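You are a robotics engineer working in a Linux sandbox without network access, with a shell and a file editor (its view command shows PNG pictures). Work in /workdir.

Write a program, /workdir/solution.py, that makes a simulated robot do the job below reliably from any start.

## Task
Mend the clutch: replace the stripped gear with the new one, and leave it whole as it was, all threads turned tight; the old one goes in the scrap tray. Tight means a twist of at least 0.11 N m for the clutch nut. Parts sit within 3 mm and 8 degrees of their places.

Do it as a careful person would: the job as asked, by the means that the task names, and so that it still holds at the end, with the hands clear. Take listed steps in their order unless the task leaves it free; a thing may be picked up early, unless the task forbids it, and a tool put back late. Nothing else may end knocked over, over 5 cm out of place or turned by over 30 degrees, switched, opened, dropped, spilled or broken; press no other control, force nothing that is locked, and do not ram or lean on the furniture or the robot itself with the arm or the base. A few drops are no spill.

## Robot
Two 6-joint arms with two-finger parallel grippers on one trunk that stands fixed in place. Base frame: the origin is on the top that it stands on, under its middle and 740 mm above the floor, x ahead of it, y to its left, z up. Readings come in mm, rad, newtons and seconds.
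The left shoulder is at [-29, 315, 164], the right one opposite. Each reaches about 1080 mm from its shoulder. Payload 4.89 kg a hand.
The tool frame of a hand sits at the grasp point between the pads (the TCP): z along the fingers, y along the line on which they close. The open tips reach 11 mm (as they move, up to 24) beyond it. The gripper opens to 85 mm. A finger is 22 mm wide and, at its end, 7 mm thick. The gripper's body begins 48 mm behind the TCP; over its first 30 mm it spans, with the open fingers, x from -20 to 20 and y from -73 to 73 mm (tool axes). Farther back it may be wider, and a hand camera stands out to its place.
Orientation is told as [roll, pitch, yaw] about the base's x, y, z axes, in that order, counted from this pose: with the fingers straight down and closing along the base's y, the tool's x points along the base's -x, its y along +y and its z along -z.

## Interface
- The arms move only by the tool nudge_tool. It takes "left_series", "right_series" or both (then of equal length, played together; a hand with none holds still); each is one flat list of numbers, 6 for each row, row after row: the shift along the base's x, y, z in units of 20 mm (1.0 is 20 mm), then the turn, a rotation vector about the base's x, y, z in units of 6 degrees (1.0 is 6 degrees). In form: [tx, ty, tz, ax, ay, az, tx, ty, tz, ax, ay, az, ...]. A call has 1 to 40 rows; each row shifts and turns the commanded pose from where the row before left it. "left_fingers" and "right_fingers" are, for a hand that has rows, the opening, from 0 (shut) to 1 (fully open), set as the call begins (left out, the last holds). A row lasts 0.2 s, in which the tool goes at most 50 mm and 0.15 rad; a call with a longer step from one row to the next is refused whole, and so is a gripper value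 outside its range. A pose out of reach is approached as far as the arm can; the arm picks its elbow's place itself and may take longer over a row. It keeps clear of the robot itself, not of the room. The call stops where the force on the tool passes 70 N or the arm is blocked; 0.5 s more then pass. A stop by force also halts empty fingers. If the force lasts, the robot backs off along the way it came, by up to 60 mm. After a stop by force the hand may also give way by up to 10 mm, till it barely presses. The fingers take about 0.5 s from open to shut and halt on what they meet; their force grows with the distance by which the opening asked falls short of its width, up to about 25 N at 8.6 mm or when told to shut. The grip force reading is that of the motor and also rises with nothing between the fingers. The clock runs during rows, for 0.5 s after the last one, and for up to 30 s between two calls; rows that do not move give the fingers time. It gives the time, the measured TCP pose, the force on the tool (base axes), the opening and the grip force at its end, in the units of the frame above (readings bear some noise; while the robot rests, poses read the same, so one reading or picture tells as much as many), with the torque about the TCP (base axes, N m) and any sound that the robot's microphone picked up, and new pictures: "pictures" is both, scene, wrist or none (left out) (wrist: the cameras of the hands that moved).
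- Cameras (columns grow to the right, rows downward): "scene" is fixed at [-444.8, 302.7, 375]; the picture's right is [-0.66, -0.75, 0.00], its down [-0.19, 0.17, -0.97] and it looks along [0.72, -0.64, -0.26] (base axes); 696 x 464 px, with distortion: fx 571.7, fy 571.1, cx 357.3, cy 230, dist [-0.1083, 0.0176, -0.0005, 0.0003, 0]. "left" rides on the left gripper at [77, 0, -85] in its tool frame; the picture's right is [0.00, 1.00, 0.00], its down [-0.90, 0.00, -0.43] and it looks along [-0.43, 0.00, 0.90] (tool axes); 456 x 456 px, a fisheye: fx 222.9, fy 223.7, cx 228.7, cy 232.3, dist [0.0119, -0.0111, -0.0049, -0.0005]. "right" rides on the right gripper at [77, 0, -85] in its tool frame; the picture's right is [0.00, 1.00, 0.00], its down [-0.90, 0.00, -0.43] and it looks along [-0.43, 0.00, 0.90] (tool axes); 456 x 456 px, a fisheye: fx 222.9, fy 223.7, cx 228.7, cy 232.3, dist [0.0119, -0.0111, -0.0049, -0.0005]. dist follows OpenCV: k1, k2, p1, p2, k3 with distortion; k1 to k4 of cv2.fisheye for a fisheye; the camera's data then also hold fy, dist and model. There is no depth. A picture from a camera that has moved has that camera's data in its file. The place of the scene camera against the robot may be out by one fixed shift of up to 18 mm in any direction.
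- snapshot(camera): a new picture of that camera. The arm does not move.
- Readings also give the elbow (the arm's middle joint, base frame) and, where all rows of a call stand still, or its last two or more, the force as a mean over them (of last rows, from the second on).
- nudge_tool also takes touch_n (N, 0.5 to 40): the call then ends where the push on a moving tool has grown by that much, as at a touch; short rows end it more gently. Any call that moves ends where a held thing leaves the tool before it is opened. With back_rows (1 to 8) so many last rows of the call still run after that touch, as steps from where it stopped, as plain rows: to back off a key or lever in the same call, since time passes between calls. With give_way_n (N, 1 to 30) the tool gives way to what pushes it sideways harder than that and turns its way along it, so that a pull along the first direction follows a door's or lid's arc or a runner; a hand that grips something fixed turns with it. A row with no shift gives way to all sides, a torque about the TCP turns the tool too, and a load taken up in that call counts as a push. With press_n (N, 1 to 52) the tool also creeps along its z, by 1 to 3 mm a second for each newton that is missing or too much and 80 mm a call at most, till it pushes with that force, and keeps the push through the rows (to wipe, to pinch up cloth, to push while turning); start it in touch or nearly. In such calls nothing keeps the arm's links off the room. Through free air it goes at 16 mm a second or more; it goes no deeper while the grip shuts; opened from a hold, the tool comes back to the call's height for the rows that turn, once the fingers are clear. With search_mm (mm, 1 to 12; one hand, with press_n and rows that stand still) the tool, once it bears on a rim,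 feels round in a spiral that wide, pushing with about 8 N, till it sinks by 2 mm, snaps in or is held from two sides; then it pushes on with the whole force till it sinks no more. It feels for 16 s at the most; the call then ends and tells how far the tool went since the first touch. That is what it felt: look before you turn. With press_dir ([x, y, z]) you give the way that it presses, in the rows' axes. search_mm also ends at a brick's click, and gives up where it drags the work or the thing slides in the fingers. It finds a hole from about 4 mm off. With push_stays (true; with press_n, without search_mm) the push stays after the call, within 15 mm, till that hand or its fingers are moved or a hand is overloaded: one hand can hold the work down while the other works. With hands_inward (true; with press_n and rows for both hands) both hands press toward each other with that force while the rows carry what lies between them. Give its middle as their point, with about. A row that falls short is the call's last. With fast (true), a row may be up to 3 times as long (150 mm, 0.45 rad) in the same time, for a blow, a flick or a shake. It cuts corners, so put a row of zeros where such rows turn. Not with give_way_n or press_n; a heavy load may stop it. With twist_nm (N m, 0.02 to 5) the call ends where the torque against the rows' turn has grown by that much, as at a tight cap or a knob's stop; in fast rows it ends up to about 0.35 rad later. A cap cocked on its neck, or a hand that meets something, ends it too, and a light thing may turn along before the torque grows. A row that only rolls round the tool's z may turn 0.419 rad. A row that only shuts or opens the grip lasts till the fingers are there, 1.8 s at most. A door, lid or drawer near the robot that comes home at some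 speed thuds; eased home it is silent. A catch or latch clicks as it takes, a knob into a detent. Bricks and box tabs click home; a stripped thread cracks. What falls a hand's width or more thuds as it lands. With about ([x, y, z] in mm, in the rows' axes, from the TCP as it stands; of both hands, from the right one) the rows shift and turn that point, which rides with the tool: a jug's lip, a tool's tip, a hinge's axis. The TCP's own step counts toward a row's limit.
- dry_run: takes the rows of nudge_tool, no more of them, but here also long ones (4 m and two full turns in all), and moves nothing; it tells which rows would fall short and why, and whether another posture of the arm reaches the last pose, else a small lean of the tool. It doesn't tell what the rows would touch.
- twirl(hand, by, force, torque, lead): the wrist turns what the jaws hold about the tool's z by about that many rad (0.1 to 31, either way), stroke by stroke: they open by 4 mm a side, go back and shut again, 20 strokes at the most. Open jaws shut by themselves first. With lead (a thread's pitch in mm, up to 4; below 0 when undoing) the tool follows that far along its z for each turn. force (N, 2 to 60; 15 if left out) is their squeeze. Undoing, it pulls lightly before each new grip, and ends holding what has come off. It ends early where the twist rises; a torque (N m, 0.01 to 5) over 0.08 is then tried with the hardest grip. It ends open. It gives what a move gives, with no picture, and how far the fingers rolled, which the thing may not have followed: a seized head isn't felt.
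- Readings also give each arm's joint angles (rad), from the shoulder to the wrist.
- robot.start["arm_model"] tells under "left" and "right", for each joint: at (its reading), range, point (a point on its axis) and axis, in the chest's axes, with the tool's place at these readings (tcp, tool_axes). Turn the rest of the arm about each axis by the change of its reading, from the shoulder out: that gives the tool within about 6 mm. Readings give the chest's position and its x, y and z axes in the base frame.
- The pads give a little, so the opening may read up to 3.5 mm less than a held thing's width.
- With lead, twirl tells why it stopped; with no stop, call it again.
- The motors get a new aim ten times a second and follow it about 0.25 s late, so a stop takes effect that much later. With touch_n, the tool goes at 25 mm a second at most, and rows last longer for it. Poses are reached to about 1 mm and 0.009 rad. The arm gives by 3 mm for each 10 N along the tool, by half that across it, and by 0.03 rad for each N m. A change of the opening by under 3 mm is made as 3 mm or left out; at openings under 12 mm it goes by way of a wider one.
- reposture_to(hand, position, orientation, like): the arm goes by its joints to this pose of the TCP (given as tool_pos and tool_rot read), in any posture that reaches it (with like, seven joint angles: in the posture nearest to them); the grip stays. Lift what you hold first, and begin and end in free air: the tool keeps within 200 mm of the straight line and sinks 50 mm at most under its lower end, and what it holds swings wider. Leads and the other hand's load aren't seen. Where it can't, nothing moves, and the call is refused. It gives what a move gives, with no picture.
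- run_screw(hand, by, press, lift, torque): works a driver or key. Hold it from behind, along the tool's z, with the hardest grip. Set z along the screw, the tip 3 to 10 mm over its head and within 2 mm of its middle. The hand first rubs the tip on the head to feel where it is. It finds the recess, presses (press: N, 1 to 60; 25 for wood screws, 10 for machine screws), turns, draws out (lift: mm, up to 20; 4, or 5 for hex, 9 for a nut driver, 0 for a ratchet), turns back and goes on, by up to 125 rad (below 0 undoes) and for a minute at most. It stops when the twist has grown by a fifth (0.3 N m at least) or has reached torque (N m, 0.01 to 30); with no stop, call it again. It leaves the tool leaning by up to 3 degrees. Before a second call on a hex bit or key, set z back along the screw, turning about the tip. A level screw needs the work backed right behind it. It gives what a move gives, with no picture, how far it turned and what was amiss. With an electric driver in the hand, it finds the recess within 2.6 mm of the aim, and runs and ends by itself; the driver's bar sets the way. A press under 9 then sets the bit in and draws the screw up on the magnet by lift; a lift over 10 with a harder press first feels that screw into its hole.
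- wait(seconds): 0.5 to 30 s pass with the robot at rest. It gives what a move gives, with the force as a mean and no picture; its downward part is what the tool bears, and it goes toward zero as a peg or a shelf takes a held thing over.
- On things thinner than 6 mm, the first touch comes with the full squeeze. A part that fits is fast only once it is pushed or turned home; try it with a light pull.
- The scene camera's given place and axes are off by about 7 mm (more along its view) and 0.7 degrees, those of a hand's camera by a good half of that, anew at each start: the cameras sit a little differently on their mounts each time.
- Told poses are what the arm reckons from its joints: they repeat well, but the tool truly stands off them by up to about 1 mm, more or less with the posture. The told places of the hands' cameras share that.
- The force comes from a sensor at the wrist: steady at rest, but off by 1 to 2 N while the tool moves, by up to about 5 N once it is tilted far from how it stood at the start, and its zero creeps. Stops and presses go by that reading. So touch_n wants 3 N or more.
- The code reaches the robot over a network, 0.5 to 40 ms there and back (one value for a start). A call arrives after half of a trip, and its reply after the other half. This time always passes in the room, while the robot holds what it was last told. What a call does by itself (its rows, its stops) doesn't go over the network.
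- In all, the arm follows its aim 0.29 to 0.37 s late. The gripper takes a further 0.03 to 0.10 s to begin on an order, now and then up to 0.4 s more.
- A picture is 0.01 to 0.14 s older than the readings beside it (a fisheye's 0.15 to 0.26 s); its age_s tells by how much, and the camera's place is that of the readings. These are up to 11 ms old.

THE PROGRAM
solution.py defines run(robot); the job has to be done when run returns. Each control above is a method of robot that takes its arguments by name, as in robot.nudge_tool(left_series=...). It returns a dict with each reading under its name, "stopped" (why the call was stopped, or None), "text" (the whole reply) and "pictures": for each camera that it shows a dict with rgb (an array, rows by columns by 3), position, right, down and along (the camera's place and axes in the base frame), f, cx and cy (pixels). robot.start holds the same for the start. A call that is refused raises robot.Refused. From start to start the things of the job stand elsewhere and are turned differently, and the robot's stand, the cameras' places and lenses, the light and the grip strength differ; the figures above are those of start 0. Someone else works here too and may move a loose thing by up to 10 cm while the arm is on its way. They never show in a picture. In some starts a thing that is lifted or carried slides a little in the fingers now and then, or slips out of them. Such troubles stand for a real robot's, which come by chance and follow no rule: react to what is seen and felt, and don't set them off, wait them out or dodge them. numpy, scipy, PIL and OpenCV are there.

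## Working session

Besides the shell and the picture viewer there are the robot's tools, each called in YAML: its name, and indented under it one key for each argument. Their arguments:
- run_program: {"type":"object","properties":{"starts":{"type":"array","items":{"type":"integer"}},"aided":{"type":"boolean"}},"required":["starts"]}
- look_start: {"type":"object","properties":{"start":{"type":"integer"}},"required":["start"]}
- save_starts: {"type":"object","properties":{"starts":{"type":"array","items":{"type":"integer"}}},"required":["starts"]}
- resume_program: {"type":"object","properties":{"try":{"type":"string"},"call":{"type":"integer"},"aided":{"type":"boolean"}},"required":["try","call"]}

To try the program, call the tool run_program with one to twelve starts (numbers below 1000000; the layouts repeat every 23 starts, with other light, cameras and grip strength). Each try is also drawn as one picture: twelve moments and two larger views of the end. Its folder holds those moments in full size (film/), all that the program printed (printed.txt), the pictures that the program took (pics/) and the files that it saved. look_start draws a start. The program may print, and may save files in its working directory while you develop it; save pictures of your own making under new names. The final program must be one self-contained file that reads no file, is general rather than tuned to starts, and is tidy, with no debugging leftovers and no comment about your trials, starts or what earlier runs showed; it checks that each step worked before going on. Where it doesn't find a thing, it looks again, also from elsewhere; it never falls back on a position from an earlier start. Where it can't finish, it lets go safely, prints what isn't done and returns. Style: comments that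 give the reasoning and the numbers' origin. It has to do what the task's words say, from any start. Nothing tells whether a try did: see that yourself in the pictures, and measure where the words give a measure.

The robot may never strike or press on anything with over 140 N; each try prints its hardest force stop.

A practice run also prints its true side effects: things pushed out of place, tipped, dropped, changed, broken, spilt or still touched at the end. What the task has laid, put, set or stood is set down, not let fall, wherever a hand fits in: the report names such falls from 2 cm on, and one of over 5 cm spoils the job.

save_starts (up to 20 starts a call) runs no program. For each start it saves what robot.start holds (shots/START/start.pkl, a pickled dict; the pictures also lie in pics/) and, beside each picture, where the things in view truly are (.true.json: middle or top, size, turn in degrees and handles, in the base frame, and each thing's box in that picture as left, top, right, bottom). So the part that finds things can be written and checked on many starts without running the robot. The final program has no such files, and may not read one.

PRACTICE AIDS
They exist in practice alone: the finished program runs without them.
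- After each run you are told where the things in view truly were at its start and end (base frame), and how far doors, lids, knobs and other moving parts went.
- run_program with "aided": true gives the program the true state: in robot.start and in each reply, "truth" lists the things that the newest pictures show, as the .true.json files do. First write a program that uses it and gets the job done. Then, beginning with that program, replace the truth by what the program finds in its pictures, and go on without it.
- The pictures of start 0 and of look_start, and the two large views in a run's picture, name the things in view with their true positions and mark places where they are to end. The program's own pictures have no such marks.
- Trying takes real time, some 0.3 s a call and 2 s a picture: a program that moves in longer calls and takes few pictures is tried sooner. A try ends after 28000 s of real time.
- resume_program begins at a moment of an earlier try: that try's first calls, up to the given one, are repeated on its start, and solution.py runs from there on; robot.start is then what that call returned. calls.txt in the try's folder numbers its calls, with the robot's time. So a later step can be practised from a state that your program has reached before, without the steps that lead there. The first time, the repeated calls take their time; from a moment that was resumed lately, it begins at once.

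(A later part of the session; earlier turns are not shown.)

View /workdir/v/s1.png

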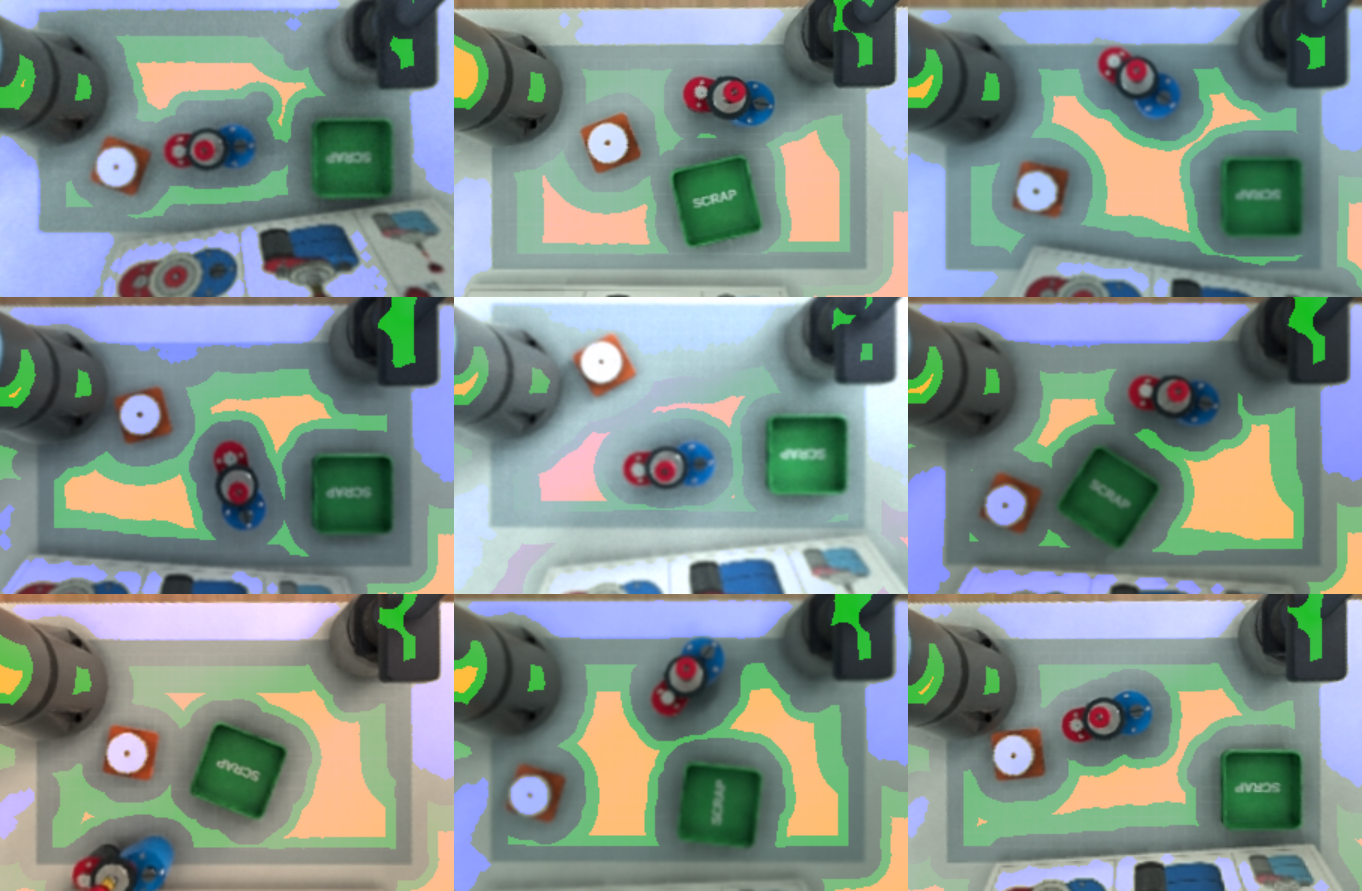

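```bash
cd /workdir && cat src/a_head.py src/b_hand.py
```

```text
"""Mend the slipper clutch with the left hand and its camera.

Lengths are in mm, angles in degrees and forces in N, in the base frame unless said otherwise.
A pose of the hand is [x, y, z, yaw, pitch]: the TCP, the turn about the vertical, and the lean
about the line on which the fingers close.
"""
from dataclasses import dataclass, replace

import cv2
import numpy as np
from scipy import ndimage, optimize
from scipy.spatial.transform import Rotation


class Trouble(Exception):
    """The job cannot go on."""


class Retry(Trouble):
    """A step went wrong in a way that a new look and a new try can mend."""


def unit_vector(degrees):
    return np.array([np.cos(np.radians(degrees)), np.sin(np.radians(degrees))])


def wrap(degrees, low=-180.0):
    return (degrees - low) % 360.0 + low


def distance(a, b):
    return float(np.linalg.norm(np.asarray(a)[:2] - np.asarray(b)[:2]))


# ---------------------------------------------------------------------------------------------
# The hands
# ---------------------------------------------------------------------------------------------

FINGERS_DOWN = np.diag([-1.0, 1.0, -1.0])
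ROW_UNITS = np.array([20.0, 20.0, 20.0, 6.0, 6.0, 6.0])
STILL = [[0.0] * 6]
# The last joint reads the first joint (52 to 86 degrees over the mat) plus the yaw, and ends at
# 175 degrees either way. That leaves these yaws with 5 degrees to spare.
YAW_MIN, YAW_MAX = -220.0, 80.0
TRAVEL_Z = 152.0                      # a carried part passes 15 mm over the loosened nut
CLEAR_Z = 330.0                       # the fingertips pass 40 mm over the leaflet
OPEN_PLACE = (200.0, -170.0, 220.0)   # far enough from the mast and the right arm for any yaw


def attitude(yaw, pitch=0.0):
    return Rotation.from_euler("xyz", [0.0, pitch, yaw], degrees=True).as_matrix() @ FINGERS_DOWN


def tip_reach(opening):
    """How far the fingertips stand beyond the TCP; they swing back on an arc as they open."""
    return float(np.interp(opening, [0, 22, 36, 49, 60, 85], [23.8, 24.0, 23.0, 21.0, 19.0, 10.8]))


def raised(pose, by):
    return np.asarray(pose, float) + [0.0, 0.0, by, 0.0, 0.0]


def hand_points(opening):
    """Points that fill the fingers, the gripper's body and the camera, in the tool frame."""
    tip, half = tip_reach(opening), opening / 2
    boxes = [(-11, 11, half, half + 8, tip - 16, tip),
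             (-13, 13, half, half + 18, tip - 36, tip - 16),
             (-20, 20, 0, half + 34, -48, tip - 36),
             (-30, 30, 0, 73, -80, -48),
             (30, 100, 0, 24, -100, -62)]
    points = []
    for box in boxes:
        axes = [np.linspace(a, b, int((b - a) // 8) + 2) for a, b in zip(box[::2], box[1::2])]
        side = np.stack(np.meshgrid(*axes), -1).reshape(-1, 3)
        points += [side, side * [1, -1, 1]]
    return np.vstack(points)


def clearance(pose, opening, posts):
    """Least gap between the hand and upright cylinders, each given as (x, y, radius, top)."""
    if not len(posts):
        return np.inf
    posts = np.asarray(posts, float)
    points = hand_points(opening) @ attitude(*pose[3:]).T + pose[:3]
    beside = np.linalg.norm(points[:, None, :2] - posts[:, :2], axis=2) - posts[:, 2]
    return float(np.maximum(beside, points[:, 2:] - posts[:, 3]).min())


def park_right_arm(robot):
    """Swing the right arm round its base to the rear: at rest it stands over the mat."""
    start = robot.start
    base = np.array(start["arm_model"]["right"]["point"][0][:2])
    here = np.array(start["right_tool_pos"])
    radius = distance(here, base)
    bearing = np.degrees(np.arctan2(here[1] - base[1], here[0] - base[0]))
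    # Stretched to 650 mm, the upper arm leans away from the mat. A bearing of -148 degrees keeps
    # the first joint 10 degrees short of its end.
    count = int(max(abs(bearing + 148) / 3.5, abs(650 - radius) / 30)) + 1
    bearings = np.linspace(bearing, -148.0, count + 1)
    path = np.c_[base + np.linspace(radius, 650.0, count + 1)[:, None] * unit_vector(bearings).T,
                 np.zeros((count + 1, 3)), bearings]
    rise = [[0.0, 0.0, max(CLEAR_Z - here[2], 0.0) / 5, 0.0, 0.0, 0.0]] * 5 + STILL
    rows = np.vstack([rise, np.diff(path, axis=0)]) / ROW_UNITS
    for first in range(0, len(rows), 40):
        reply = robot.nudge_tool(right_series=rows[first:first + 40].ravel().tolist())
        if reply["stopped"]:
            raise Trouble("the right arm cannot get out of the way")


class Hand:
    """The left hand. Rows shift the commanded pose, which no reading tells, so it is kept here."""

    def __init__(self, robot):
        self.robot = robot
        self.reply = robot.start
        self.held_width = None
        self.take_measured()

    @property
    def position(self):
        return np.array(self.reply["left_tool_pos"], float)

    @property
    def axes(self):
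        return Rotation.from_euler("xyz", self.reply["left_tool_rot"]).as_matrix() @ FINGERS_DOWN

    @property
    def width(self):
        return self.reply["left_grip_width"]

    @property
    def force(self):
        return np.array(self.reply.get("left_mean force", self.reply["left_wrist_force"]), float)

    @property
    def twist(self):
        return self.reply["left_ft_torque"][2]

    @property
    def pose(self):
        _, pitch, yaw = Rotation.from_matrix(self.aim_axes @ FINGERS_DOWN).as_euler("xyz", degrees=True)
        return np.array([*self.aim, wrap(yaw, YAW_MIN - 30), pitch])

    def take_measured(self):
        self.aim, self.aim_axes = self.position, self.axes

    def rows_to(self, poses, step, turn=7.5):
        """Rows through the poses, none longer than step (mm) and turn (degrees)."""
        rows, start, place, axes = [], self.pose, self.aim, self.aim_axes
        for goal in np.array(poses, float).reshape(-1, 5):
            change = goal - start
            count = int(max(np.linalg.norm(change[:3]) / step, np.linalg.norm(change[3:]) / turn)) + 1
            for k in range(1, count + 1):
                pose = start + change * k / count
                new_axes = attitude(*pose[3:])
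                turning = Rotation.from_matrix(new_axes @ axes.T).as_rotvec(degrees=True)
                rows.append([*(pose[:3] - place), *turning])
                place, axes = pose[:3], new_axes
            start = goal
        return rows

    def play(self, rows, opening=None, picture=False, **options):
        """Run rows of mm and degrees. Tells whether a touch or twist that was asked for ended them."""
        if opening is not None:
            options["left_fingers"] = min(opening / 85.0, 1.0)
            self.held_width = None
        rows = np.array(rows, float)
        for first in range(0, len(rows), 40):
            batch = rows[first:first + 40]
            last = first + 40 >= len(rows)
            self.reply = self.robot.nudge_tool(left_series=(batch / ROW_UNITS).ravel().tolist(),
                                               pictures="wrist" if picture and last else "none", **options)
            for row in batch:
                self.aim = self.aim + row[:3]
                self.aim_axes = Rotation.from_rotvec(row[3:], degrees=True).as_matrix() @ self.aim_axes
            stopped = self.reply["stopped"] or ""
            short = "out of reach" in self.reply["text"]
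            # Poses are reached to about 1 mm; a larger gap means that the aim is not what was thought.
            if stopped or short or "press_n" in options or np.linalg.norm(self.position - self.aim) > 1.5:
                self.take_measured()
            if self.held_width is not None and self.width < self.held_width - 4:
                self.held_width = None
                raise Retry("the part slipped out of the fingers")
            if short:
                raise Retry("the arm fell short of its pose")
            if stopped:
                if " asked" in stopped:
                    return True
                raise Retry(f"a move was stopped ({stopped})")
        return False

    def go(self, *poses, step=45.0, **options):
        gentle = self.held_width is not None   # brisk turns shift a part in the fingers
        rows = self.rows_to(poses, min(step, 25.0) if gentle else step, 5.0 if gentle else 7.5)
        return self.play(rows, **options)

    def settle(self, pose, within=0.45):
        """Go to a pose and take out what the readings show to be left of the sideways error."""
        self.go(pose)
        for _ in range(3):
            if distance(self.position, pose) < within:
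                break
            self.aim = self.position
            self.go(pose)

    def feel_down(self, z, step=1.0):
        """Sink to z or to a touch. Rows of 1 mm stop before a held part slides in the fingers."""
        return self.go(raised(self.pose, z - self.aim[2]), step=step, touch_n=3.0)

    def rise(self, z, step=45.0):
        for _ in range(2):   # after a hard press the aim lies well below the hand
            if self.position[2] < z - 3:
                self.go(raised(self.pose, z - self.aim[2]), step=step)

    def roll_rows(self, degrees, step):
        count = int(abs(degrees) / step) + 1
        return [[0.0, 0.0, 0.0, 0.0, 0.0, degrees / count]] * count

    def fingers(self, opening):
        self.play(STILL * 3, opening=opening)

    def weigh(self):
        """The load that hangs on the hand, plus the sensor's zero."""
        self.play(STILL * 3)
        return -self.force[2]

    def picture(self):
        """The arm lags by up to 0.37 s and the picture by 0.26 s, so rest before taking it."""
        self.play(STILL, picture=True)
        return self.reply["pictures"]["left"]

    def reaches(self, *poses):
        rows = np.array(self.rows_to(poses, step=2000.0, turn=45.0)) / ROW_UNITS
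        return "every row is in reach" in self.robot.dry_run(left_series=rows.ravel().tolist())["text"]

    def way_to(self, pose, then=()):
        """Poses that lead up, across and down to a pose from which `then` can follow, or None."""
        here, pose = self.pose, np.asarray(pose, float)
        if distance(here, pose) < 8 and np.abs(here - pose)[3:].max() < 3:
            ways = [[pose]]
        else:
            up, over = (raised(p, max(TRAVEL_Z - p[2], 0.0)) for p in (here, pose))
            ways = [[up, over, pose],
                    [up, [*OPEN_PLACE, *here[3:]], [*OPEN_PLACE, *pose[3:]], over, pose]]
        return next((way for way in ways if self.reaches(*way, *then)), None)

    def travel(self, pose, **options):
        way = self.way_to(pose)
        if way is None:
            raise Retry("the arm finds no way to its next pose")
        self.go(*way, **options)
```

```bash
cd /workdir && cat src/c_eye.py
```

```text
# ---------------------------------------------------------------------------------------------
# The things, as measured in pictures and by touch
# ---------------------------------------------------------------------------------------------

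SHAFT_TOP = 101.0
NUT_FREE = 97.5          # underside of the nut when it rests on the start of the thread
TRAY_FLOOR, TRAY_RIM = 4.0, 22.0
STAND_PLATE, STAND_SEAT = 6.0, 13.0
# The unit as upright cylinders: distance from the shaft toward the motor, radius and top.
UNIT_POSTS = [(-30, 27, 60), (-10, 24, 56), (32, 22, 68), (0, 26, 70), (0, 12, 112)]


@dataclass
class Edge:
    """An upright wall from low to top, in its thing's frame, at which a colour layer changes.

    Seen from above, a wall that faces the camera ends at its foot, and any other at its top.
    Along the normal the layer falls (sign 1) or rises (-1).
    """
    layer: str
    points: np.ndarray
    normals: np.ndarray
    low: float
    top: float
    sign: int = 1


def arc(layer, radius, low, top, sign=1, centre=0.0, span=(0, 360)):
    count = max(int(np.radians(span[1] - span[0]) * radius / 2), 24)
    normals = unit_vector(span[0] + (np.arange(count) + 0.5) / count * (span[1] - span[0])).T
    return Edge(layer, radius * normals + (centre, 0.0), normals, low, top, sign)


def side(layer, bearing, offset, span, low, top):
    along = np.arange(span[0], span[1] + 0.1, 2.0)[:, None] * unit_vector(bearing + 90)
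    normals = np.tile(unit_vector(bearing), (len(along), 1))
    return Edge(layer, offset * normals + along, normals, low, top)


# The unit is found by what is fixed to it: the ends of the blue housing and of the red motor plate.
UNIT_EDGES = [arc("blue", 25.6, 0, 51, centre=-29.5, span=(80, 280)),
              arc("red", 19.5, 50.5, 53.5, centre=31.9, span=(-90, 90)),
              side("red", 90, 19.5, (-32, -18), 50.5, 53.5), side("red", -90, 19.5, (18, 32), 50.5, 53.5)]
TRAY_EDGES = [side("green", bearing, 48.5, (-40, 40), 0, TRAY_RIM) for bearing in (0, 90, 180, 270)]


@dataclass(eq=False)
class Part:
    name: str
    width: float     # where it is gripped
    radius: float
    height: float
    tips: float      # height of the gripping fingertips over its underside
    seat: float      # height of its underside when it is in place
    edges: list
    on_shaft: bool = True
    xy: np.ndarray = None
    z: float = 0.0
    regrips: int = 0

    @property
    def is_gear(self):
        return self.name.endswith("gear")


def make_parts():
    # The first edge is the one to measure by. The plate is as grey as the mat, and teeth blur a
    # gear's outline, so these go by their dark bores.
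    return (Part("clutch nut", 21.5, 11, 13, 2.5, 92, [arc("red", 10.6, 5, 13)]),
            Part("clutch spring", 11, 5.5, 14, 2.5, 78, [arc("yellow", 5.3, 0, 14)]),
            Part("pressure plate", 16, 18, 13, 5.5, 65, [arc("least", 3.1, 13, 13, sign=-1)]),
            Part("stripped gear", 49, 24.5, 7, 0.5, 58, [arc("dark", 24.2, 0, 7)]),
            Part("new gear", 49, 24.5, 7, 0.0, 58, [arc("least", 3.1, 7, 7, sign=-1), arc("least", 24.8, 3, 7)],
                 on_shaft=False, z=STAND_SEAT))


# ---------------------------------------------------------------------------------------------
# Seeing
# ---------------------------------------------------------------------------------------------

TABLE_AREA = (-60.0, 340.0, -490.0, 120.0)   # from the table's rear edge to the leaflet
MAT_GRID = np.stack(np.meshgrid(np.arange(0, 331, 10.0), np.arange(-400, 1, 10.0)), -1).reshape(-1, 2)
# Hue and its allowance once the mat is made neutral; the light shifts it by about 5 degrees.
HUES = {"red": (-10, 14), "yellow": (44, 13), "green": (137, 25), "blue": (206, 20), "orange": (14, 10)}
MOUNT_SPREAD = np.array([4.0, 4.0, 8.0, 0.4, 0.4, 0.4])   # the stated errors of a hand's camera


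def at_height(xy, z):
    return np.concatenate([xy, np.broadcast_to(z, xy.shape[:-1])[..., None]], -1)


def turned(xy, yaw):
    return xy @ np.array([unit_vector(yaw), unit_vector(yaw + 90)])


@dataclass
class Trace:
    """Where the visible points of a thing's edges were found in a picture."""
    points: np.ndarray     # in the thing's frame, as are the normals
    normals: np.ndarray
    heights: np.ndarray
    rays: np.ndarray       # in the camera's axes, so that they hold when its mount is corrected
    clear: np.ndarray      # whether the layer changes there as it should
    signs: np.ndarray
    numbers: np.ndarray    # of the edges


class View:
    """A picture of the hand's camera, split into colour layers."""

    def __init__(self, picture, mount):
        self.picture = picture
        self.remount(mount)
        rgb = cv2.GaussianBlur(picture["rgb"].astype(np.float32), (0, 0), 0.7)
        # The mat serves as a grey card. The fingers fill the picture from row 260 on.
        pixels = self.project(at_height(MAT_GRID, 0.0))
        seen = pixels[self.inside(pixels) & (pixels[:, 1] < 260)].astype(int)
        card = rgb[seen[:, 1], seen[:, 0]] if len(seen) > 30 else rgb[100:260, 100:360].reshape(-1, 3)
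        rgb /= np.maximum(np.median(card, axis=0), 10.0)
        most, least = rgb.max(axis=2), rgb.min(axis=2)
        colour = (most - least) / (most + 0.15)   # the addend keeps noise in the dark from counting
        hue = cv2.cvtColor(rgb, cv2.COLOR_RGB2HSV)[..., 0]
        self.layers = {name: colour * np.clip((width - np.abs(wrap(hue - middle))) / 4, 0, 1)
                       for name, (middle, width) in HUES.items()}
        self.layers.update(least=least, dark=np.clip(0.8 - most, 0, 0.45), colour=colour)

    def remount(self, mount):
        """Correct the camera's given place by a shift and a turn, both in its own axes."""
        axes = np.array([self.picture[name] for name in ("right", "down", "along")], float)
        self.place = self.picture["position"] + mount[:3] @ axes
        self.axes = Rotation.from_rotvec(mount[3:], degrees=True).as_matrix() @ axes

    def project(self, points):
        lens = self.picture
        local = (points - self.place) @ self.axes.T
        aside = np.hypot(local[..., 0], local[..., 1]) + 1e-9
        angle = np.minimum(np.arctan2(aside, local[..., 2]), 1.3)
        scale = angle * np.polyval([*lens["dist"][::-1], 1.0], angle ** 2) / aside
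        return local[..., :2] * scale[..., None] * (lens["f"], lens["fy"]) + (lens["cx"], lens["cy"])

    def inside(self, pixels):
        """The lens lights a circle of about 1.1 widths across, cut off at the picture's sides."""
        size = self.picture["rgb"].shape[0]
        offset = pixels - size / 2
        return (np.abs(offset).max(axis=-1) < size / 2 - 2) & (np.linalg.norm(offset, axis=-1) < 0.52 * size)

    def sample(self, layer, points):
        pixels = self.project(points)
        return ndimage.map_coordinates(self.layers[layer], [pixels[..., 1], pixels[..., 0]], order=1)

    def pixel_size(self, xy, z):
        return np.linalg.norm(self.place - [*xy[:2], z]) / self.picture["f"]

    def hidden(self, points, discs):
        """Which points lie behind level discs, each given as (x, y, radius, z)."""
        hidden = ~self.inside(self.project(points))
        for x, y, radius, z in discs:
            share = (z - points[:, 2:]) / (self.place[2] - points[:, 2:])
            passing = points + share * (self.place - points)
            hidden |= (share[:, 0] > 0) & (np.linalg.norm(passing[:, :2] - (x, y), axis=1) < radius + 1.5)
        return hidden

    def candidates(self, edges, z, area, yaws, count):
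        """The places (x, y, yaw) at which the edges match the picture best, to about 1.5 mm."""
        step = 1.5
        half = int(max(np.linalg.norm(edge.points, axis=1).max() for edge in edges) / step) + 4
        xs, ys = (np.arange(low - half * step, high + half * step, step) for low, high in (area[:2], area[2:]))
        grid = np.stack(np.meshgrid(xs, ys, indexing="ij"), -1)
        plans = [self.sample(edge.layer, at_height(grid, z + edge.top)) for edge in edges]
        scores = np.zeros((len(yaws), *grid.shape[:2]), np.float32)
        for score, yaw in zip(scores, yaws):
            for edge, plan in zip(edges, plans):
                kernel = np.zeros((2 * half + 1,) * 2, np.float32)
                for k in (-2, -1, 1, 2):
                    cells = np.rint(turned(edge.points / step + k * edge.normals, yaw)).astype(int) + half
                    np.add.at(kernel, tuple(cells.T), -np.sign(k) * edge.sign)
                score += cv2.filter2D(plan, -1, kernel)
        scores, grid = scores[:, half:-half, half:-half], grid[half:-half, half:-half]
        best = scores.max(axis=0)
        peaks = np.argwhere((best == ndimage.maximum_filter(best, 9)) & (best > 0))
        peaks = sorted(peaks, key=lambda peak: -best[tuple(peak)])[:count]
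        return [np.array([*grid[i, j], yaws[scores[:, i, j].argmax()]]) for i, j in peaks]

    def trace(self, edges, place, z, reach, discs=()):
        """Find each point of the edges where its layer is steepest, up to reach to either side."""
        steps = np.arange(-reach - 2, reach + 2.1, 0.25)   # with 2 mm, or 8 steps, to spare at each end
        columns = []
        for number, edge in enumerate(edges):
            points, normals = turned(edge.points, place[2]) + place[:2], turned(edge.normals, place[2])
            facing = np.sum((self.place[:2] - points) * normals, axis=1) > 0
            heights = z + np.where(facing, edge.low, edge.top)
            probes = at_height(points[:, None] + steps[:, None] * normals[:, None], heights[:, None])
            profiles = edge.sign * self.sample(edge.layer, probes)
            slopes = -ndimage.gaussian_filter1d(profiles, 2.5, order=1, axis=1)
            every, best = np.arange(len(points)), slopes[:, 8:-8].argmax(axis=1) + 8
            before, peak, after = (slopes[every, best + k] for k in (-1, 0, 1))
            shifts = steps[best] + 0.125 * np.clip((after - before) / (2 * peak - before - after + 1e-9), -1, 1)
            rays = (at_height(points + shifts[:, None] * normals, heights) - self.place) @ self.axes.T
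            clear = profiles[every, best - 8] - profiles[every, best + 8] > 0.07
            visible = ~self.hidden(at_height(points, heights), discs)
            columns.append([column[visible] for column in (edge.points, edge.normals, heights, rays, clear,
                                                           every * 0 + edge.sign, every * 0 + number)])
        return Trace(*map(np.concatenate, zip(*columns)))

    def misses(self, trace, place, swell):
        """How far outside its edge each traced point lies. Blur lets bright things swell a little."""
        rays = trace.rays @ self.axes
        met = self.place[:2] + rays[:, :2] * ((trace.heights - self.place[2]) / rays[:, 2])[:, None]
        local = turned(met - place[:2], -place[2])
        return np.sum((local - trace.points) * trace.normals, axis=1) - swell * trace.signs

    def fit(self, edges, place, z, discs=lambda place: ()):
        """Draw a place to the edges in the picture. Gives the new place and the swell."""
        values = np.append(place, 0.0)
        for reach in (5.0, 4.0, 3.0):
            trace = self.trace(edges, values[:3], z, reach + abs(values[3]), discs(values))
            if trace.clear.sum() < 8:
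                break
            yaw = values[2]

            def misses(values):
                # The two weak terms hold the yaw of a round thing, and the swell of a half hidden one.
                return [*self.misses(trace, values[:3], values[3])[trace.clear], 0.3 * (values[2] - yaw), 0.5 * values[3]]

            values = optimize.least_squares(misses, values, loss="soft_l1", f_scale=0.4, xtol=1e-5).x
        return values[:3], values[3]

    def match(self, edges, place, swell, z, within, discs=()):
        """The share of the edges' points that are found where they belong."""
        trace = self.trace(edges, place, z, 3 * within + abs(swell), discs)
        if len(trace.points) < 0.5 * sum(len(edge.points) for edge in edges):
            return 0.0
        good = trace.clear & (np.abs(self.misses(trace, place, swell)) < within)
        shares = [good[trace.numbers == n].mean() for n in set(trace.numbers) if np.sum(trace.numbers == n) > 10]
        return float(min(good.mean(), min(shares, default=0.0) + 0.25))

    def ring(self, layer, xy, radius, z=0.0):
        return self.sample(layer, at_height(xy[:2] + radius * unit_vector(np.arange(0, 360, 10)).T, z))

    def room(self, points):
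        """Each point's distance from anything but bare mat, and from the pale leaflet or table."""
        step = 2.0
        xs, ys = np.arange(*TABLE_AREA[:2], step), np.arange(*TABLE_AREA[2:], step)
        plan = at_height(np.stack(np.meshgrid(xs, ys, indexing="ij"), -1), 0.0)
        least = self.sample("least", plan)
        # The table is 1.4 times as bright as the mat, the leaflet more.
        pale = ndimage.binary_opening(least > 1.25, iterations=3)
        busy = pale | (self.sample("colour", plan) > 0.25) | (ndimage.gaussian_gradient_magnitude(least, 1.5) > 0.025)
        cells = tuple(((points - (xs[0], ys[0])) / step).astype(int).T)
        return [step * ndimage.distance_transform_edt(~mask)[cells] for mask in (busy, pale)]


class Eye:
    """Finds the things in views, and knows how the camera truly sits on the hand."""

    def __init__(self):
        self.mount = np.zeros(6)
        self.calibrated = False

    def view(self, picture):
        return View(picture, self.mount)

    def find(self, view, edges, z, yaws, near=None, rough=False, discs=lambda place: (), allowed=lambda place: True):
        """The place (x, y, yaw) of a thing: within 25 mm of near, or anywhere on the table."""
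        area = TABLE_AREA if near is None else (near[0] - 25, near[0] + 25, near[1] - 25, near[1] + 25)
        size = max(np.linalg.norm(edge.points, axis=1).max() for edge in edges)
        # Until the mount is known, sizes in the picture may be off by a twelfth.
        slack = size * (0.08 if rough or not self.calibrated else 0.04)
        best, best_share = None, 0.65
        for start in list(filter(allowed, view.candidates(edges, z, area, yaws, 60)))[:6]:
            place, swell = view.fit(edges, start, z, discs)
            pixel = view.pixel_size(place, z + edges[0].top)
            share = view.match(edges, place, swell, z, max(1.2 * pixel, 0.7 * slack), discs(place))
            if share > best_share and abs(swell) < pixel + slack and allowed(place):
                best, best_share = place, share
            if best_share > 0.9:
                break
        return best

    @staticmethod
    def stack_discs(unit, stack):
        """What stands on the shaft and may hide the unit's edges."""
        discs = [(*unit[:2], 18.0, 58.0)]
        for part in stack:
            discs += [(*unit[:2], part.radius, part.seat + share * part.height) for share in (0.0, 0.7, 1.4)]
        return discs

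    def find_unit(self, view, stack, near=None):
        return self.find(view, UNIT_EDGES, 0.0, np.arange(-180, 180, 8.0), near,
                         discs=lambda place: self.stack_discs(place, stack))

    def find_tray(self, view):
        return self.find(view, TRAY_EDGES, 0.0, np.arange(0, 90, 6.0), rough=True)

    @staticmethod
    def on_stand(view, xy):
        return np.mean(view.ring("orange", xy, 30.0, STAND_PLATE) > 0.3) > 0.4

    def find_part(self, view, part, near=None, allowed=lambda place: True):
        def real(place):
            # The leaflet, whose foot is 230 mm off or more, shows all the parts as well, but on white.
            printed = place[0] > 230 and np.mean(view.ring("least", place, part.radius + 20) > 1.22) > 0.35
            if printed and not self.on_stand(view, place):
                return False
            if part.name == "pressure plate":
                # Any dark spot looks like its bore, but only the bore has plain metal all round.
                metal = [(view.ring("colour", place, radius, part.z + z) < 0.25)
                         & (view.ring("least", place, radius, part.z + z) > 0.55) for radius, z in ((6, 13), (14, 3))]
                return np.mean(metal) > 0.8 and allowed(place)
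            return allowed(place)

        place = self.find(view, part.edges, part.z, [0.0], near, allowed=real)
        if place is None:
            return None
        exact = view.fit(part.edges[:1], place, part.z)[0]
        return (exact if distance(exact, place) < 3 else place)[:2]

    def held_shift(self, view, part, underside, yaw):
        """How far a held part seems to lie ahead of its place, or None if it is not seen there.

        The camera looks at it aslant, so a slide along the fingers shows as such a shift too.
        """
        edge = part.edges[0]
        if edge.sign > 0:   # the pads hide the flanks of an outline
            free = np.abs(edge.normals[:, 1]) < 0.8
            edge = replace(edge, points=edge.points[free], normals=edge.normals[free])
        place, swell = view.fit([edge], np.append(underside[:2], yaw), underside[2])
        if abs(swell) > 2.0 or view.match([edge], place, swell, underside[2], 1.5) < 0.5:
            return None
        return float((place[:2] - underside[:2]) @ unit_vector(yaw))

    def calibrate(self, views, places, stack):
        """Find the mount with which views from all sides agree on the unit, and tell its place."""
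        values = np.array([*self.mount, *places[-1], 0.0])

        def misses(values, traces):
            for view in views:
                view.remount(values[:6])
            return np.concatenate([values[:6] / MOUNT_SPREAD] + [view.misses(trace, values[6:9], values[9])[trace.clear]
                                                                 for view, trace in zip(views, traces)])

        for reach in (6.0, 3.0, 2.0):
            traces = [view.trace(UNIT_EDGES, place, 0.0, reach, self.stack_discs(place, stack))
                      for view, place in zip(views, places)]
            values = optimize.least_squares(misses, values, args=(traces,), loss="soft_l1", f_scale=0.4, x_scale="jac").x
            misses(values, traces)
            places = [values[6:9]] * len(views)
        unit, discs = places[0], self.stack_discs(places[0], stack)
        if min(view.match(UNIT_EDGES, unit, values[9], 0.0, 1.0, discs) for view in views) < 0.65:
            return None
        self.mount, self.calibrated = values[:6], True
        return unit
```

```bash
cd /workdir && sed -n 1,420p src/d_job.py
```

```text
# ---------------------------------------------------------------------------------------------
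# The job
# ---------------------------------------------------------------------------------------------

ATTEMPTS = 8
SURVEY_POSES = [(200, -180, CLEAR_Z, 0, 0), (150, -180, CLEAR_Z, -90, 0), (170, -300, 300, -180, 0),
                (220, -80, 220, 0, 0), (230, -300, 220, 0, 0), (120, -200, 220, 0, 0), (110, -180, 220, -200, 0)]
PITCHES = (0.0, -8.0, 8.0, -16.0, 16.0, -24.0, 24.0)   # leaning, the hand reaches places beside the robot
ROBOT_POSTS = [(0.0, 0.0, 60.0, 100.0), (60.0, -420.0, 100.0, 100.0)]   # the mast and the right arm's base
# The unit lies loose, and turns on the mat under 0.0054 N m for each newton that bears on it. Shut
# fingertips that press on the nut hold it still, and slip at about 0.0047 N m for each newton:
# with this press at 0.23 N m, which is twice the twist asked for and does the thread no harm.
NUT_PRESS = 48.0
TIGHT = 0.16           # N m; the 0.11 asked for, and the noise of the reading under that press
FREE_TURNS = 6.3       # the thread has a pitch of 1 mm, and takes the nut for 5.5 mm


def yaws_near(yaw, spacing=20):
    """All usable yaws, the nearest to the given one first."""
    return sorted(np.arange(YAW_MIN, YAW_MAX + 1, spacing), key=lambda other: abs(other - yaw))


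class Job:
    def __init__(self, robot):
        self.robot = robot
        self.hand = Hand(robot)
        self.eye = Eye()
        self.nut, self.spring, self.plate, self.old_gear, self.new_gear = self.parts = make_parts()
        self.unit = None       # x and y of the shaft, and the bearing of the motor from it
        self.home = None       # the same, for where the unit belongs
        self.tray = None       # x, y and yaw
        self.stand = None      # x and y
        self.overview = None
        self.carried = None    # the part that should be in the hand
        self.held = None       # the middle of its underside, in the tool frame
        self.nut_top = None    # TCP height at which the shut fingers touch the tight nut
        self.turns = 0.0       # how far the nut is undone

    # ----- knowing where things are -----

    def view(self):
        return self.eye.view(self.hand.picture())

    def stack(self):
        return [part for part in self.parts if part.on_shaft]

    def first_way(self, poses, then=lambda pose: ()):
        for pose in poses:
            way = self.hand.way_to(pose, then(np.asarray(pose, float)))
            if way is not None:
                return np.asarray(pose, float), way
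        raise Retry("the arm reaches none of the poses that would do")

    def look_at(self, xy, yaws, z=TRAVEL_Z, back=40.0):
        """View a place from close by. With the hand 40 mm beyond it, a held part does not hide it."""
        poses = [[*(xy[:2] + beyond * unit_vector(yaw)), height, yaw, 0.0]
                 for height in (z, z + 70) for yaw in yaws for beyond in (back, back - 40, back + 40)]
        self.hand.go(*self.first_way(poses)[1])
        return self.view()

    def survey(self, *finders):
        """Look from above, and from elsewhere if need be, until each finder has found its thing."""
        for pose in SURVEY_POSES:
            way = self.hand.way_to(pose)
            if way is None:
                continue
            self.hand.go(*way)
            view = self.view()
            if pose == SURVEY_POSES[0] or self.overview is None:
                self.overview = view
            finders = [finder for finder in finders if not finder(view)]
            if not finders:
                return True
        return False

    def spot_unit(self, view, near=None):
        found = self.eye.find_unit(view, self.stack(), near)
        if found is None:
            return False
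        # The work itself shifts the unit by a few millimetres between looks; more is someone else's doing.
        if self.home is None or distance(found, self.unit) > 25:
            self.home = found.copy()
        self.unit = found
        return True

    def spot_tray(self, view):
        found = self.eye.find_tray(view)
        self.tray = self.tray if found is None else found
        return found is not None

    def in_tray(self, xy, margin=0.0):
        return self.tray is not None and np.abs(turned(xy - self.tray[:2], -self.tray[2])).max() < 46 - margin

    def spot_part(self, view, part, near=None):
        posts = np.array(ROBOT_POSTS + self.unit_posts() + self.part_posts(but=part))

        def free(place):
            return (np.all(np.linalg.norm(posts[:, :2] - place[:2], axis=1) > posts[:, 2])
                    and not view.hidden(at_height(place[None, :2], part.z + part.height), posts)[0])

        found = self.eye.find_part(view, part, near, free)
        if found is None:
            return False
        on_stand = part is self.new_gear and self.eye.on_stand(view, found)
        z = STAND_SEAT if on_stand else TRAY_FLOOR if self.in_tray(found) else 0.0
        # At another height than was thought, the same sight line meets it elsewhere.
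        part.xy = found + (view.place[:2] - found) * (z - part.z) / (view.place[2] - part.z - part.height)
        part.z = z
        if on_stand:
            self.stand = part.xy
        return True

    def find_things(self, *parts):
        finders = [lambda view, part=part: self.unit is not None and self.spot_part(view, part) for part in parts]
        if not self.survey(self.spot_unit, self.spot_tray, *finders):
            names = [part.name for part in parts] + ["drive unit", "scrap tray"]
            raise Trouble("one of these is not to be found: " + ", ".join(names))

    def look_at_unit(self, yaws):
        """Measure the unit from close by, until two looks agree: someone may just be moving it."""
        for _ in range(ATTEMPTS):
            before = self.unit
            view = self.look_at(before, yaws)
            if not self.spot_unit(view, before):
                self.find_things()
            elif distance(self.unit, before) < 4:
                return view
        raise Trouble("the drive unit cannot be measured")

    def calibrate(self):
        """The camera sits up to a centimetre off its given place. Views from all sides tell how."""
        views, places = [], []
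        for yaw, z, back in ((60, 220, 40), (-30, TRAVEL_Z, 40), (-30, TRAVEL_Z, -20), (-120, 220, 80),
                             (-120, TRAVEL_Z, 40), (-210, TRAVEL_Z, 40), (-210, TRAVEL_Z, -20)):
            view = self.look_at(self.unit, yaws_near(yaw)[:5], z, back)
            place = self.eye.find_unit(view, self.stack(), self.unit)
            if place is not None:
                views.append(view)
                places.append(place)
        unit = self.eye.calibrate(views, places, self.stack()) if len(views) >= 5 else None
        if unit is None:
            raise Retry("the views of the drive unit do not agree")
        self.unit, self.home = unit, unit.copy()
        self.find_things(self.new_gear)

    def unit_posts(self, place=None):
        place = self.unit if place is None else place
        return [(*(place[:2] + along * unit_vector(place[2])), radius, top) for along, radius, top in UNIT_POSTS]

    def part_posts(self, but=None):
        return [(*part.xy, part.radius, part.z + part.height)
                for part in self.parts if part.xy is not None and part is not but]

    def other_posts(self, but=None):
        """What stands on the mat besides the unit, as upright cylinders (x, y, radius, top)."""
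        rim = np.vstack([edge.points for edge in TRAY_EDGES])[::4]
        posts = [(*point, 3.0, TRAY_RIM) for point in turned(rim, self.tray[2]) + self.tray[:2]]
        return posts + [(*self.stand, 45.0, STAND_PLATE)] + self.part_posts(but)

    # ----- poses for gripping -----

    def grip_pose(self, part, xy, z, yaw, pitch=0.0):
        """The pose in which the fingers hold a part whose underside is at z."""
        dip = 11 * abs(np.sin(np.radians(pitch)))   # a leaning finger's corner is lower than its middle
        tips = max(z + part.tips, 1.5) + dip
        return np.array([*([*xy[:2], tips] - tip_reach(part.width) * attitude(yaw, pitch)[:, 2]), yaw, pitch])

    def shaft_yaws(self, part):
        """Yaws for work on the shaft. Fingers round a gear have to keep away from the pinion."""
        if not part.is_gear:
            return yaws_near(self.hand.pose[3])
        yaws = [wrap(self.unit[2] + half + off, YAW_MIN) for off in (0, 15, -15, 30, -30) for half in (0, 180)]
        return [yaw for yaw in yaws if yaw <= YAW_MAX]

    def table_poses(self, part, xy, z, pitches, yaw):
        """Grip poses for a part off the unit: upright ones with room to spare and near the yaw first."""
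        posts = np.array(self.unit_posts() + self.other_posts(but=part))
        posts = posts[np.linalg.norm(posts[:, :2] - xy, axis=1) < 160]
        for pitch in pitches:
            poses = [self.grip_pose(part, xy, z, other, pitch) for other in yaws_near(yaw, 15)]
            gaps = [min(clearance(pose, part.width + 14, posts), 5.0) for pose in poses]
            yield from (poses[i] for i in np.argsort(np.negative(gaps), kind="stable") if gaps[i] > 0)

    # ----- taking parts -----

    def close_on(self, part, pose):
        """Sink round a part with open fingers and grip it. Tells the force reading with empty fingers."""
        hand = self.hand
        if hand.feel_down(pose[2], step=4.0):
            raise Retry(f"the fingers met something on their way to the {part.name}")
        empty = hand.weigh()
        hand.fingers(0)
        if abs(hand.width - part.width) > 3:
            raise Retry(f"the fingers did not find the {part.name}")
        hand.held_width = hand.width
        return empty

    def note_grip(self, part, xy, z):
        self.held = self.hand.axes.T @ (np.array([*xy[:2], z]) - self.hand.position)
        self.held[1] = 0.0   # closing fingers centre a part between them
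        self.carried, part.on_shaft, part.xy = part, False, None

    def take_from_shaft(self, part):
        hand = self.hand
        z = NUT_FREE if part is self.nut else part.seat
        self.look_at_unit(self.shaft_yaws(part))
        pose, _ = self.first_way([self.grip_pose(part, self.unit, z, yaw) for yaw in self.shaft_yaws(part)])
        hand.go(raised(pose, TRAVEL_Z - pose[2]), raised(pose, 20), opening=part.width + 14)
        empty = self.close_on(part, pose)
        # The parts weigh next to nothing and the unit 4.5 N, so a short lift tells if it hangs on.
        hand.go(raised(pose, 3), step=2.0)
        if hand.weigh() - empty > 2.5:
            hand.go(pose, step=2.0)
            if part is self.nut:
                self.turns -= 1.0
            raise Retry(f"the {part.name} still holds on to the shaft")
        self.note_grip(part, self.unit, z + 3)
        hand.rise(hand.aim[2] + SHAFT_TOP + 4 - z, step=5.0)   # slowly: the bore has little play

    def take_from_table(self, part):
        hand = self.hand
        yaw = hand.pose[3]
        for _ in range(ATTEMPTS):
            hovers = (raised(pose, 45) for pose in self.table_poses(part, part.xy, part.z, PITCHES, yaw))
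            hover, way = self.first_way(hovers, lambda pose: [raised(pose, -45)])
            hand.go(*way, opening=part.width + 14)
            before = part.xy
            if not self.spot_part(self.view(), part, before):
                self.find_things(part)
                if distance(part.xy, before) < 10:   # it is there, but cannot be seen from that side
                    yaw = wrap(hover[3] + 100, YAW_MIN)
            elif distance(part.xy, before) < 4:
                pose = self.grip_pose(part, part.xy, part.z, *hover[3:])
                hand.go(raised(pose, 25))
                self.close_on(part, pose)
                self.note_grip(part, part.xy, part.z)
                hand.rise(hand.aim[2] + 15, step=5.0)
                return
        raise Trouble(f"the {part.name} cannot be measured")

    # ----- putting parts down -----

    def held_pose(self, xy, z, yaw, pitch=0.0):
        """The pose that brings the held part's underside to the given place."""
        return np.array([*([*xy[:2], z] - attitude(yaw, pitch) @ self.held), yaw, pitch])

    def release(self, part, room):
        # Opened a little at first, the pads guide a part that has crept up between them.
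        self.hand.fingers(self.hand.width + 3.5)
        self.hand.fingers(part.width + room)
        self.carried = None

    def set_down(self, part, xy, z, poses, room=10.0):
        hand = self.hand
        hovers = (self.held_pose(xy, z + 25, *pose[3:]) for pose in poses)
        hover, way = self.first_way(hovers, lambda pose: [raised(pose, -27)])
        hand.go(*way)
        # A part that has slid in the fingers touches a little sooner, or the fingertips touch first.
        if hand.feel_down(hover[2] - 15, step=3.0) or not hand.feel_down(hover[2] - 32 - part.tips):
            raise Retry(f"the {part.name} did not meet the surface where it should")
        self.release(part, room)
        part.xy, part.z = np.array(xy[:2]), z
        hand.go(raised(hand.pose, 45), step=15.0)

    def free_spots(self, part):
        """Bare places on the mat, near the unit but with room for the hand, the best first."""
        posts = np.array(self.unit_posts() + self.other_posts(but=part))
        gaps = (np.linalg.norm(MAT_GRID[:, None] - posts[:, :2], axis=2) - posts[:, 2]).min(axis=1)
        bare, from_pale = self.overview.room(MAT_GRID)
        good = (gaps > part.radius + 20) & (bare > part.radius + 8) & (from_pale > 35)
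        good &= np.linalg.norm(MAT_GRID - self.tray[:2], axis=1) > 70
        # To turn freely, the hand needs this much room from things, leaflet, mast and right arm.
        lacks = [part.radius + 50 - gaps, 70 - from_pale, 150 - np.linalg.norm(MAT_GRID - ROBOT_POSTS[0][:2], axis=1),
                 220 - np.linalg.norm(MAT_GRID - ROBOT_POSTS[1][:2], axis=1)]
        cost = np.linalg.norm(MAT_GRID - self.unit[:2], axis=1) + 3 * np.maximum(lacks, 0).sum(axis=0)
        return MAT_GRID[good][np.argsort(cost[good])]

    def lay_aside(self, part):
        hand = self.hand
        pitch = min(PITCHES, key=lambda other: abs(other - hand.pose[4]))
        for xy in self.free_spots(part)[:120:4]:
            # The place has to suit the hand as it leans now, and upright fingers later on.
            poses, upright = (list(self.table_poses(part, xy, 0.0, [lean], hand.pose[3]))[:4] for lean in (pitch, 0.0))
            if all(any(hand.way_to(pose) for pose in some) for some in (poses, upright)):
                self.set_down(part, xy, 0.0, poses)
                return
        raise Trouble(f"there is no room for the {part.name}")

    def scrap(self, part):
        for _ in range(ATTEMPTS):
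            before = self.tray
            if not self.spot_tray(self.look_at(before, yaws_near(self.hand.pose[3]), back=70.0)):
                self.find_things()
            if distance(self.tray, before) < 6:
                break
        poses = self.table_poses(part, self.tray[:2], TRAY_FLOOR, [0.0], self.hand.pose[3])
        self.set_down(part, self.tray, TRAY_FLOOR, poses, room=7.0)

    def check_grip(self, part, view):
        """Have a part taken anew if the fingers lean or it has slid in them: the bore must meet the shaft."""
        hand = self.hand
        shift = self.eye.held_shift(view, part, hand.position + hand.axes @ self.held, hand.pose[3])
        # Past the third time the fault is more likely the picture's, and touch has to tell.
        if (shift is None or abs(shift) > 2.0) and part.regrips < 3:
            part.regrips += 1
            raise Retry(f"the {part.name} has slid in the fingers")

    def mount(self, part):
        """Thread the held part onto the shaft and lower it to its seat."""
        hand = self.hand
        if abs(hand.pose[4]) > 3:
            self.lay_aside(part)
            self.take_from_table(part)
        seat = NUT_FREE if part is self.nut else part.seat
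        for attempt in range(3):
            self.check_grip(part, self.look_at_unit(self.shaft_yaws(part)))
            # Each new attempt turns a gear by half a tooth, in case it stood on the pinion's teeth.
            hovers = (self.held_pose(self.unit, SHAFT_TOP + 5, yaw - 3.5 * attempt) for yaw in self.shaft_yaws(part))
            hover, _ = self.first_way(hovers, lambda pose: [raised(pose, seat - SHAFT_TOP - 5)])
            hand.go(raised(hover, TRAVEL_Z - hover[2]))
            hand.settle(hover)
            level = hover[2] - SHAFT_TOP - 5   # TCP height less the height of the part's underside
            if hand.feel_down(level + SHAFT_TOP - 6) and hand.position[2] > level + SHAFT_TOP - 2.8:
                # It stands on the chamfers: a light press lets it slide to the middle.
                hand.play(STILL * 5, press_n=6.0, give_way_n=1.0)
                if hand.position[2] > level + SHAFT_TOP - 2.5:
                    hand.rise(TRAVEL_Z)
                    continue
            if part is not self.nut:
                hand.feel_down(level + seat + 4, step=2.0)
                hand.feel_down(level + seat - 4)
            if hand.position[2] < level + seat + 2.5:
                self.release(part, 10.0)
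                part.on_shaft = True
                hand.rise(TRAVEL_Z, step=15.0)
                return
            hand.rise(TRAVEL_Z, step=5.0)
        raise Retry(f"the {part.name} did not go down the shaft")

    def take_off(self, part):
        """Bring a part from the shaft to the mat, or the stripped gear to the tray."""
        if part is self.nut and part.on_shaft:
            self.run_nut(FREE_TURNS)
        if part.on_shaft:
            self.take_from_shaft(part)
        elif part is self.old_gear and not self.in_tray(part.xy, part.radius):
            self.take_from_table(part)
        if self.carried:
            (self.scrap if part is self.old_gear else self.lay_aside)(part)

    def put_on(self, part):
        if not part.on_shaft:
            self.take_from_table(part)
            self.mount(part)

    # ----- the nut -----

    def free_yaws(self, xy):
        """The longest run of yaws through which the hand can turn the nut at a place."""
        usable = [yaw for yaw in np.arange(YAW_MIN, YAW_MAX + 1, 20) if self.hand.way_to([*xy[:2], 112.0, yaw, 0.0])]
        run = max(np.split(usable, np.flatnonzero(np.diff(usable) > 20) + 1), key=len)
        if len(run) < 6:
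            raise Retry("the hand has no room to turn the nut")
        return run[0] + 5, run[-1] - 5

    def touch_nut(self, yaw):
        """Set the shut fingers on top of the nut and tell the height of the TCP."""
        hand = self.hand
        self.look_at_unit(yaws_near(yaw))
        over = np.array([*self.unit[:2], 140.0, yaw, 0.0])
        hand.travel(raised(over, TRAVEL_Z - over[2]), opening=0)
        hand.settle(over, within=0.7)
        if not hand.feel_down(124.0):   # the tight nut is met near 129
            raise Retry("the nut is not under the fingers")
        return hand.position[2]

    def press_on_nut(self):
        hand = self.hand
        hand.play(STILL * 4, press_n=NUT_PRESS, push_stays=True)
        # The arm gives sideways by 1.5 mm for each 10 N; yielding that much leaves a straight push.
        hand.play([[*(0.15 * hand.force[:2]), 0, 0, 0, 0]] + STILL * 2, press_n=NUT_PRESS, push_stays=True)

    def twist_nut(self, degrees, count):
        """Turn the pressing fingertips on in small steps, and tell the mean twist against them."""
        twists = []
        for _ in range(count):
            self.hand.play(self.hand.roll_rows(degrees, 3.0), press_n=NUT_PRESS, push_stays=True)
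            twists.append(-np.sign(degrees) * self.hand.twist)
        return np.mean(twists)

    def loosen_nut(self):
        hand = self.hand
        top = self.touch_nut(self.free_yaws(self.unit)[0])
        self.nut_top = top - self.turns
        self.press_on_nut()
        hand.play(hand.roll_rows(50.0, 10.0), press_n=NUT_PRESS, push_stays=True)
        if self.twist_nut(5.0, 2) > 0.12:
            raise Retry("the nut does not come loose")
        self.turns += 60 / 360
        hand.rise(TRAVEL_Z)

    def run_nut(self, turns):
        """Run the loose nut, stroke by stroke, until it is undone by so many turns."""
        if abs(turns - self.turns) < 0.05:
            return
        hand = self.hand
        low, high = self.free_yaws(self.unit)
        start, way = (low, 1) if turns > self.turns else (high, -1)
        self.look_at_unit(yaws_near(start))
        hand.travel([*self.unit[:2], TRAVEL_Z, start, 0.0], opening=self.nut.width + 12)
        while way * (turns - self.turns) > 0.05:
            if abs(start - hand.pose[3]) > 10:
                hand.play(hand.roll_rows(start - hand.pose[3], 23.0))
            hand.go([*self.unit[:2], 121.0 + min(self.turns, 5.5), start, 0.0], step=10.0)
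            hand.fingers(0)
            if abs(hand.width - self.nut.width) > 3:
                raise Retry("the fingers did not find the nut")
            # The light press keeps the unit from turning along, and the nut on its thread.
```

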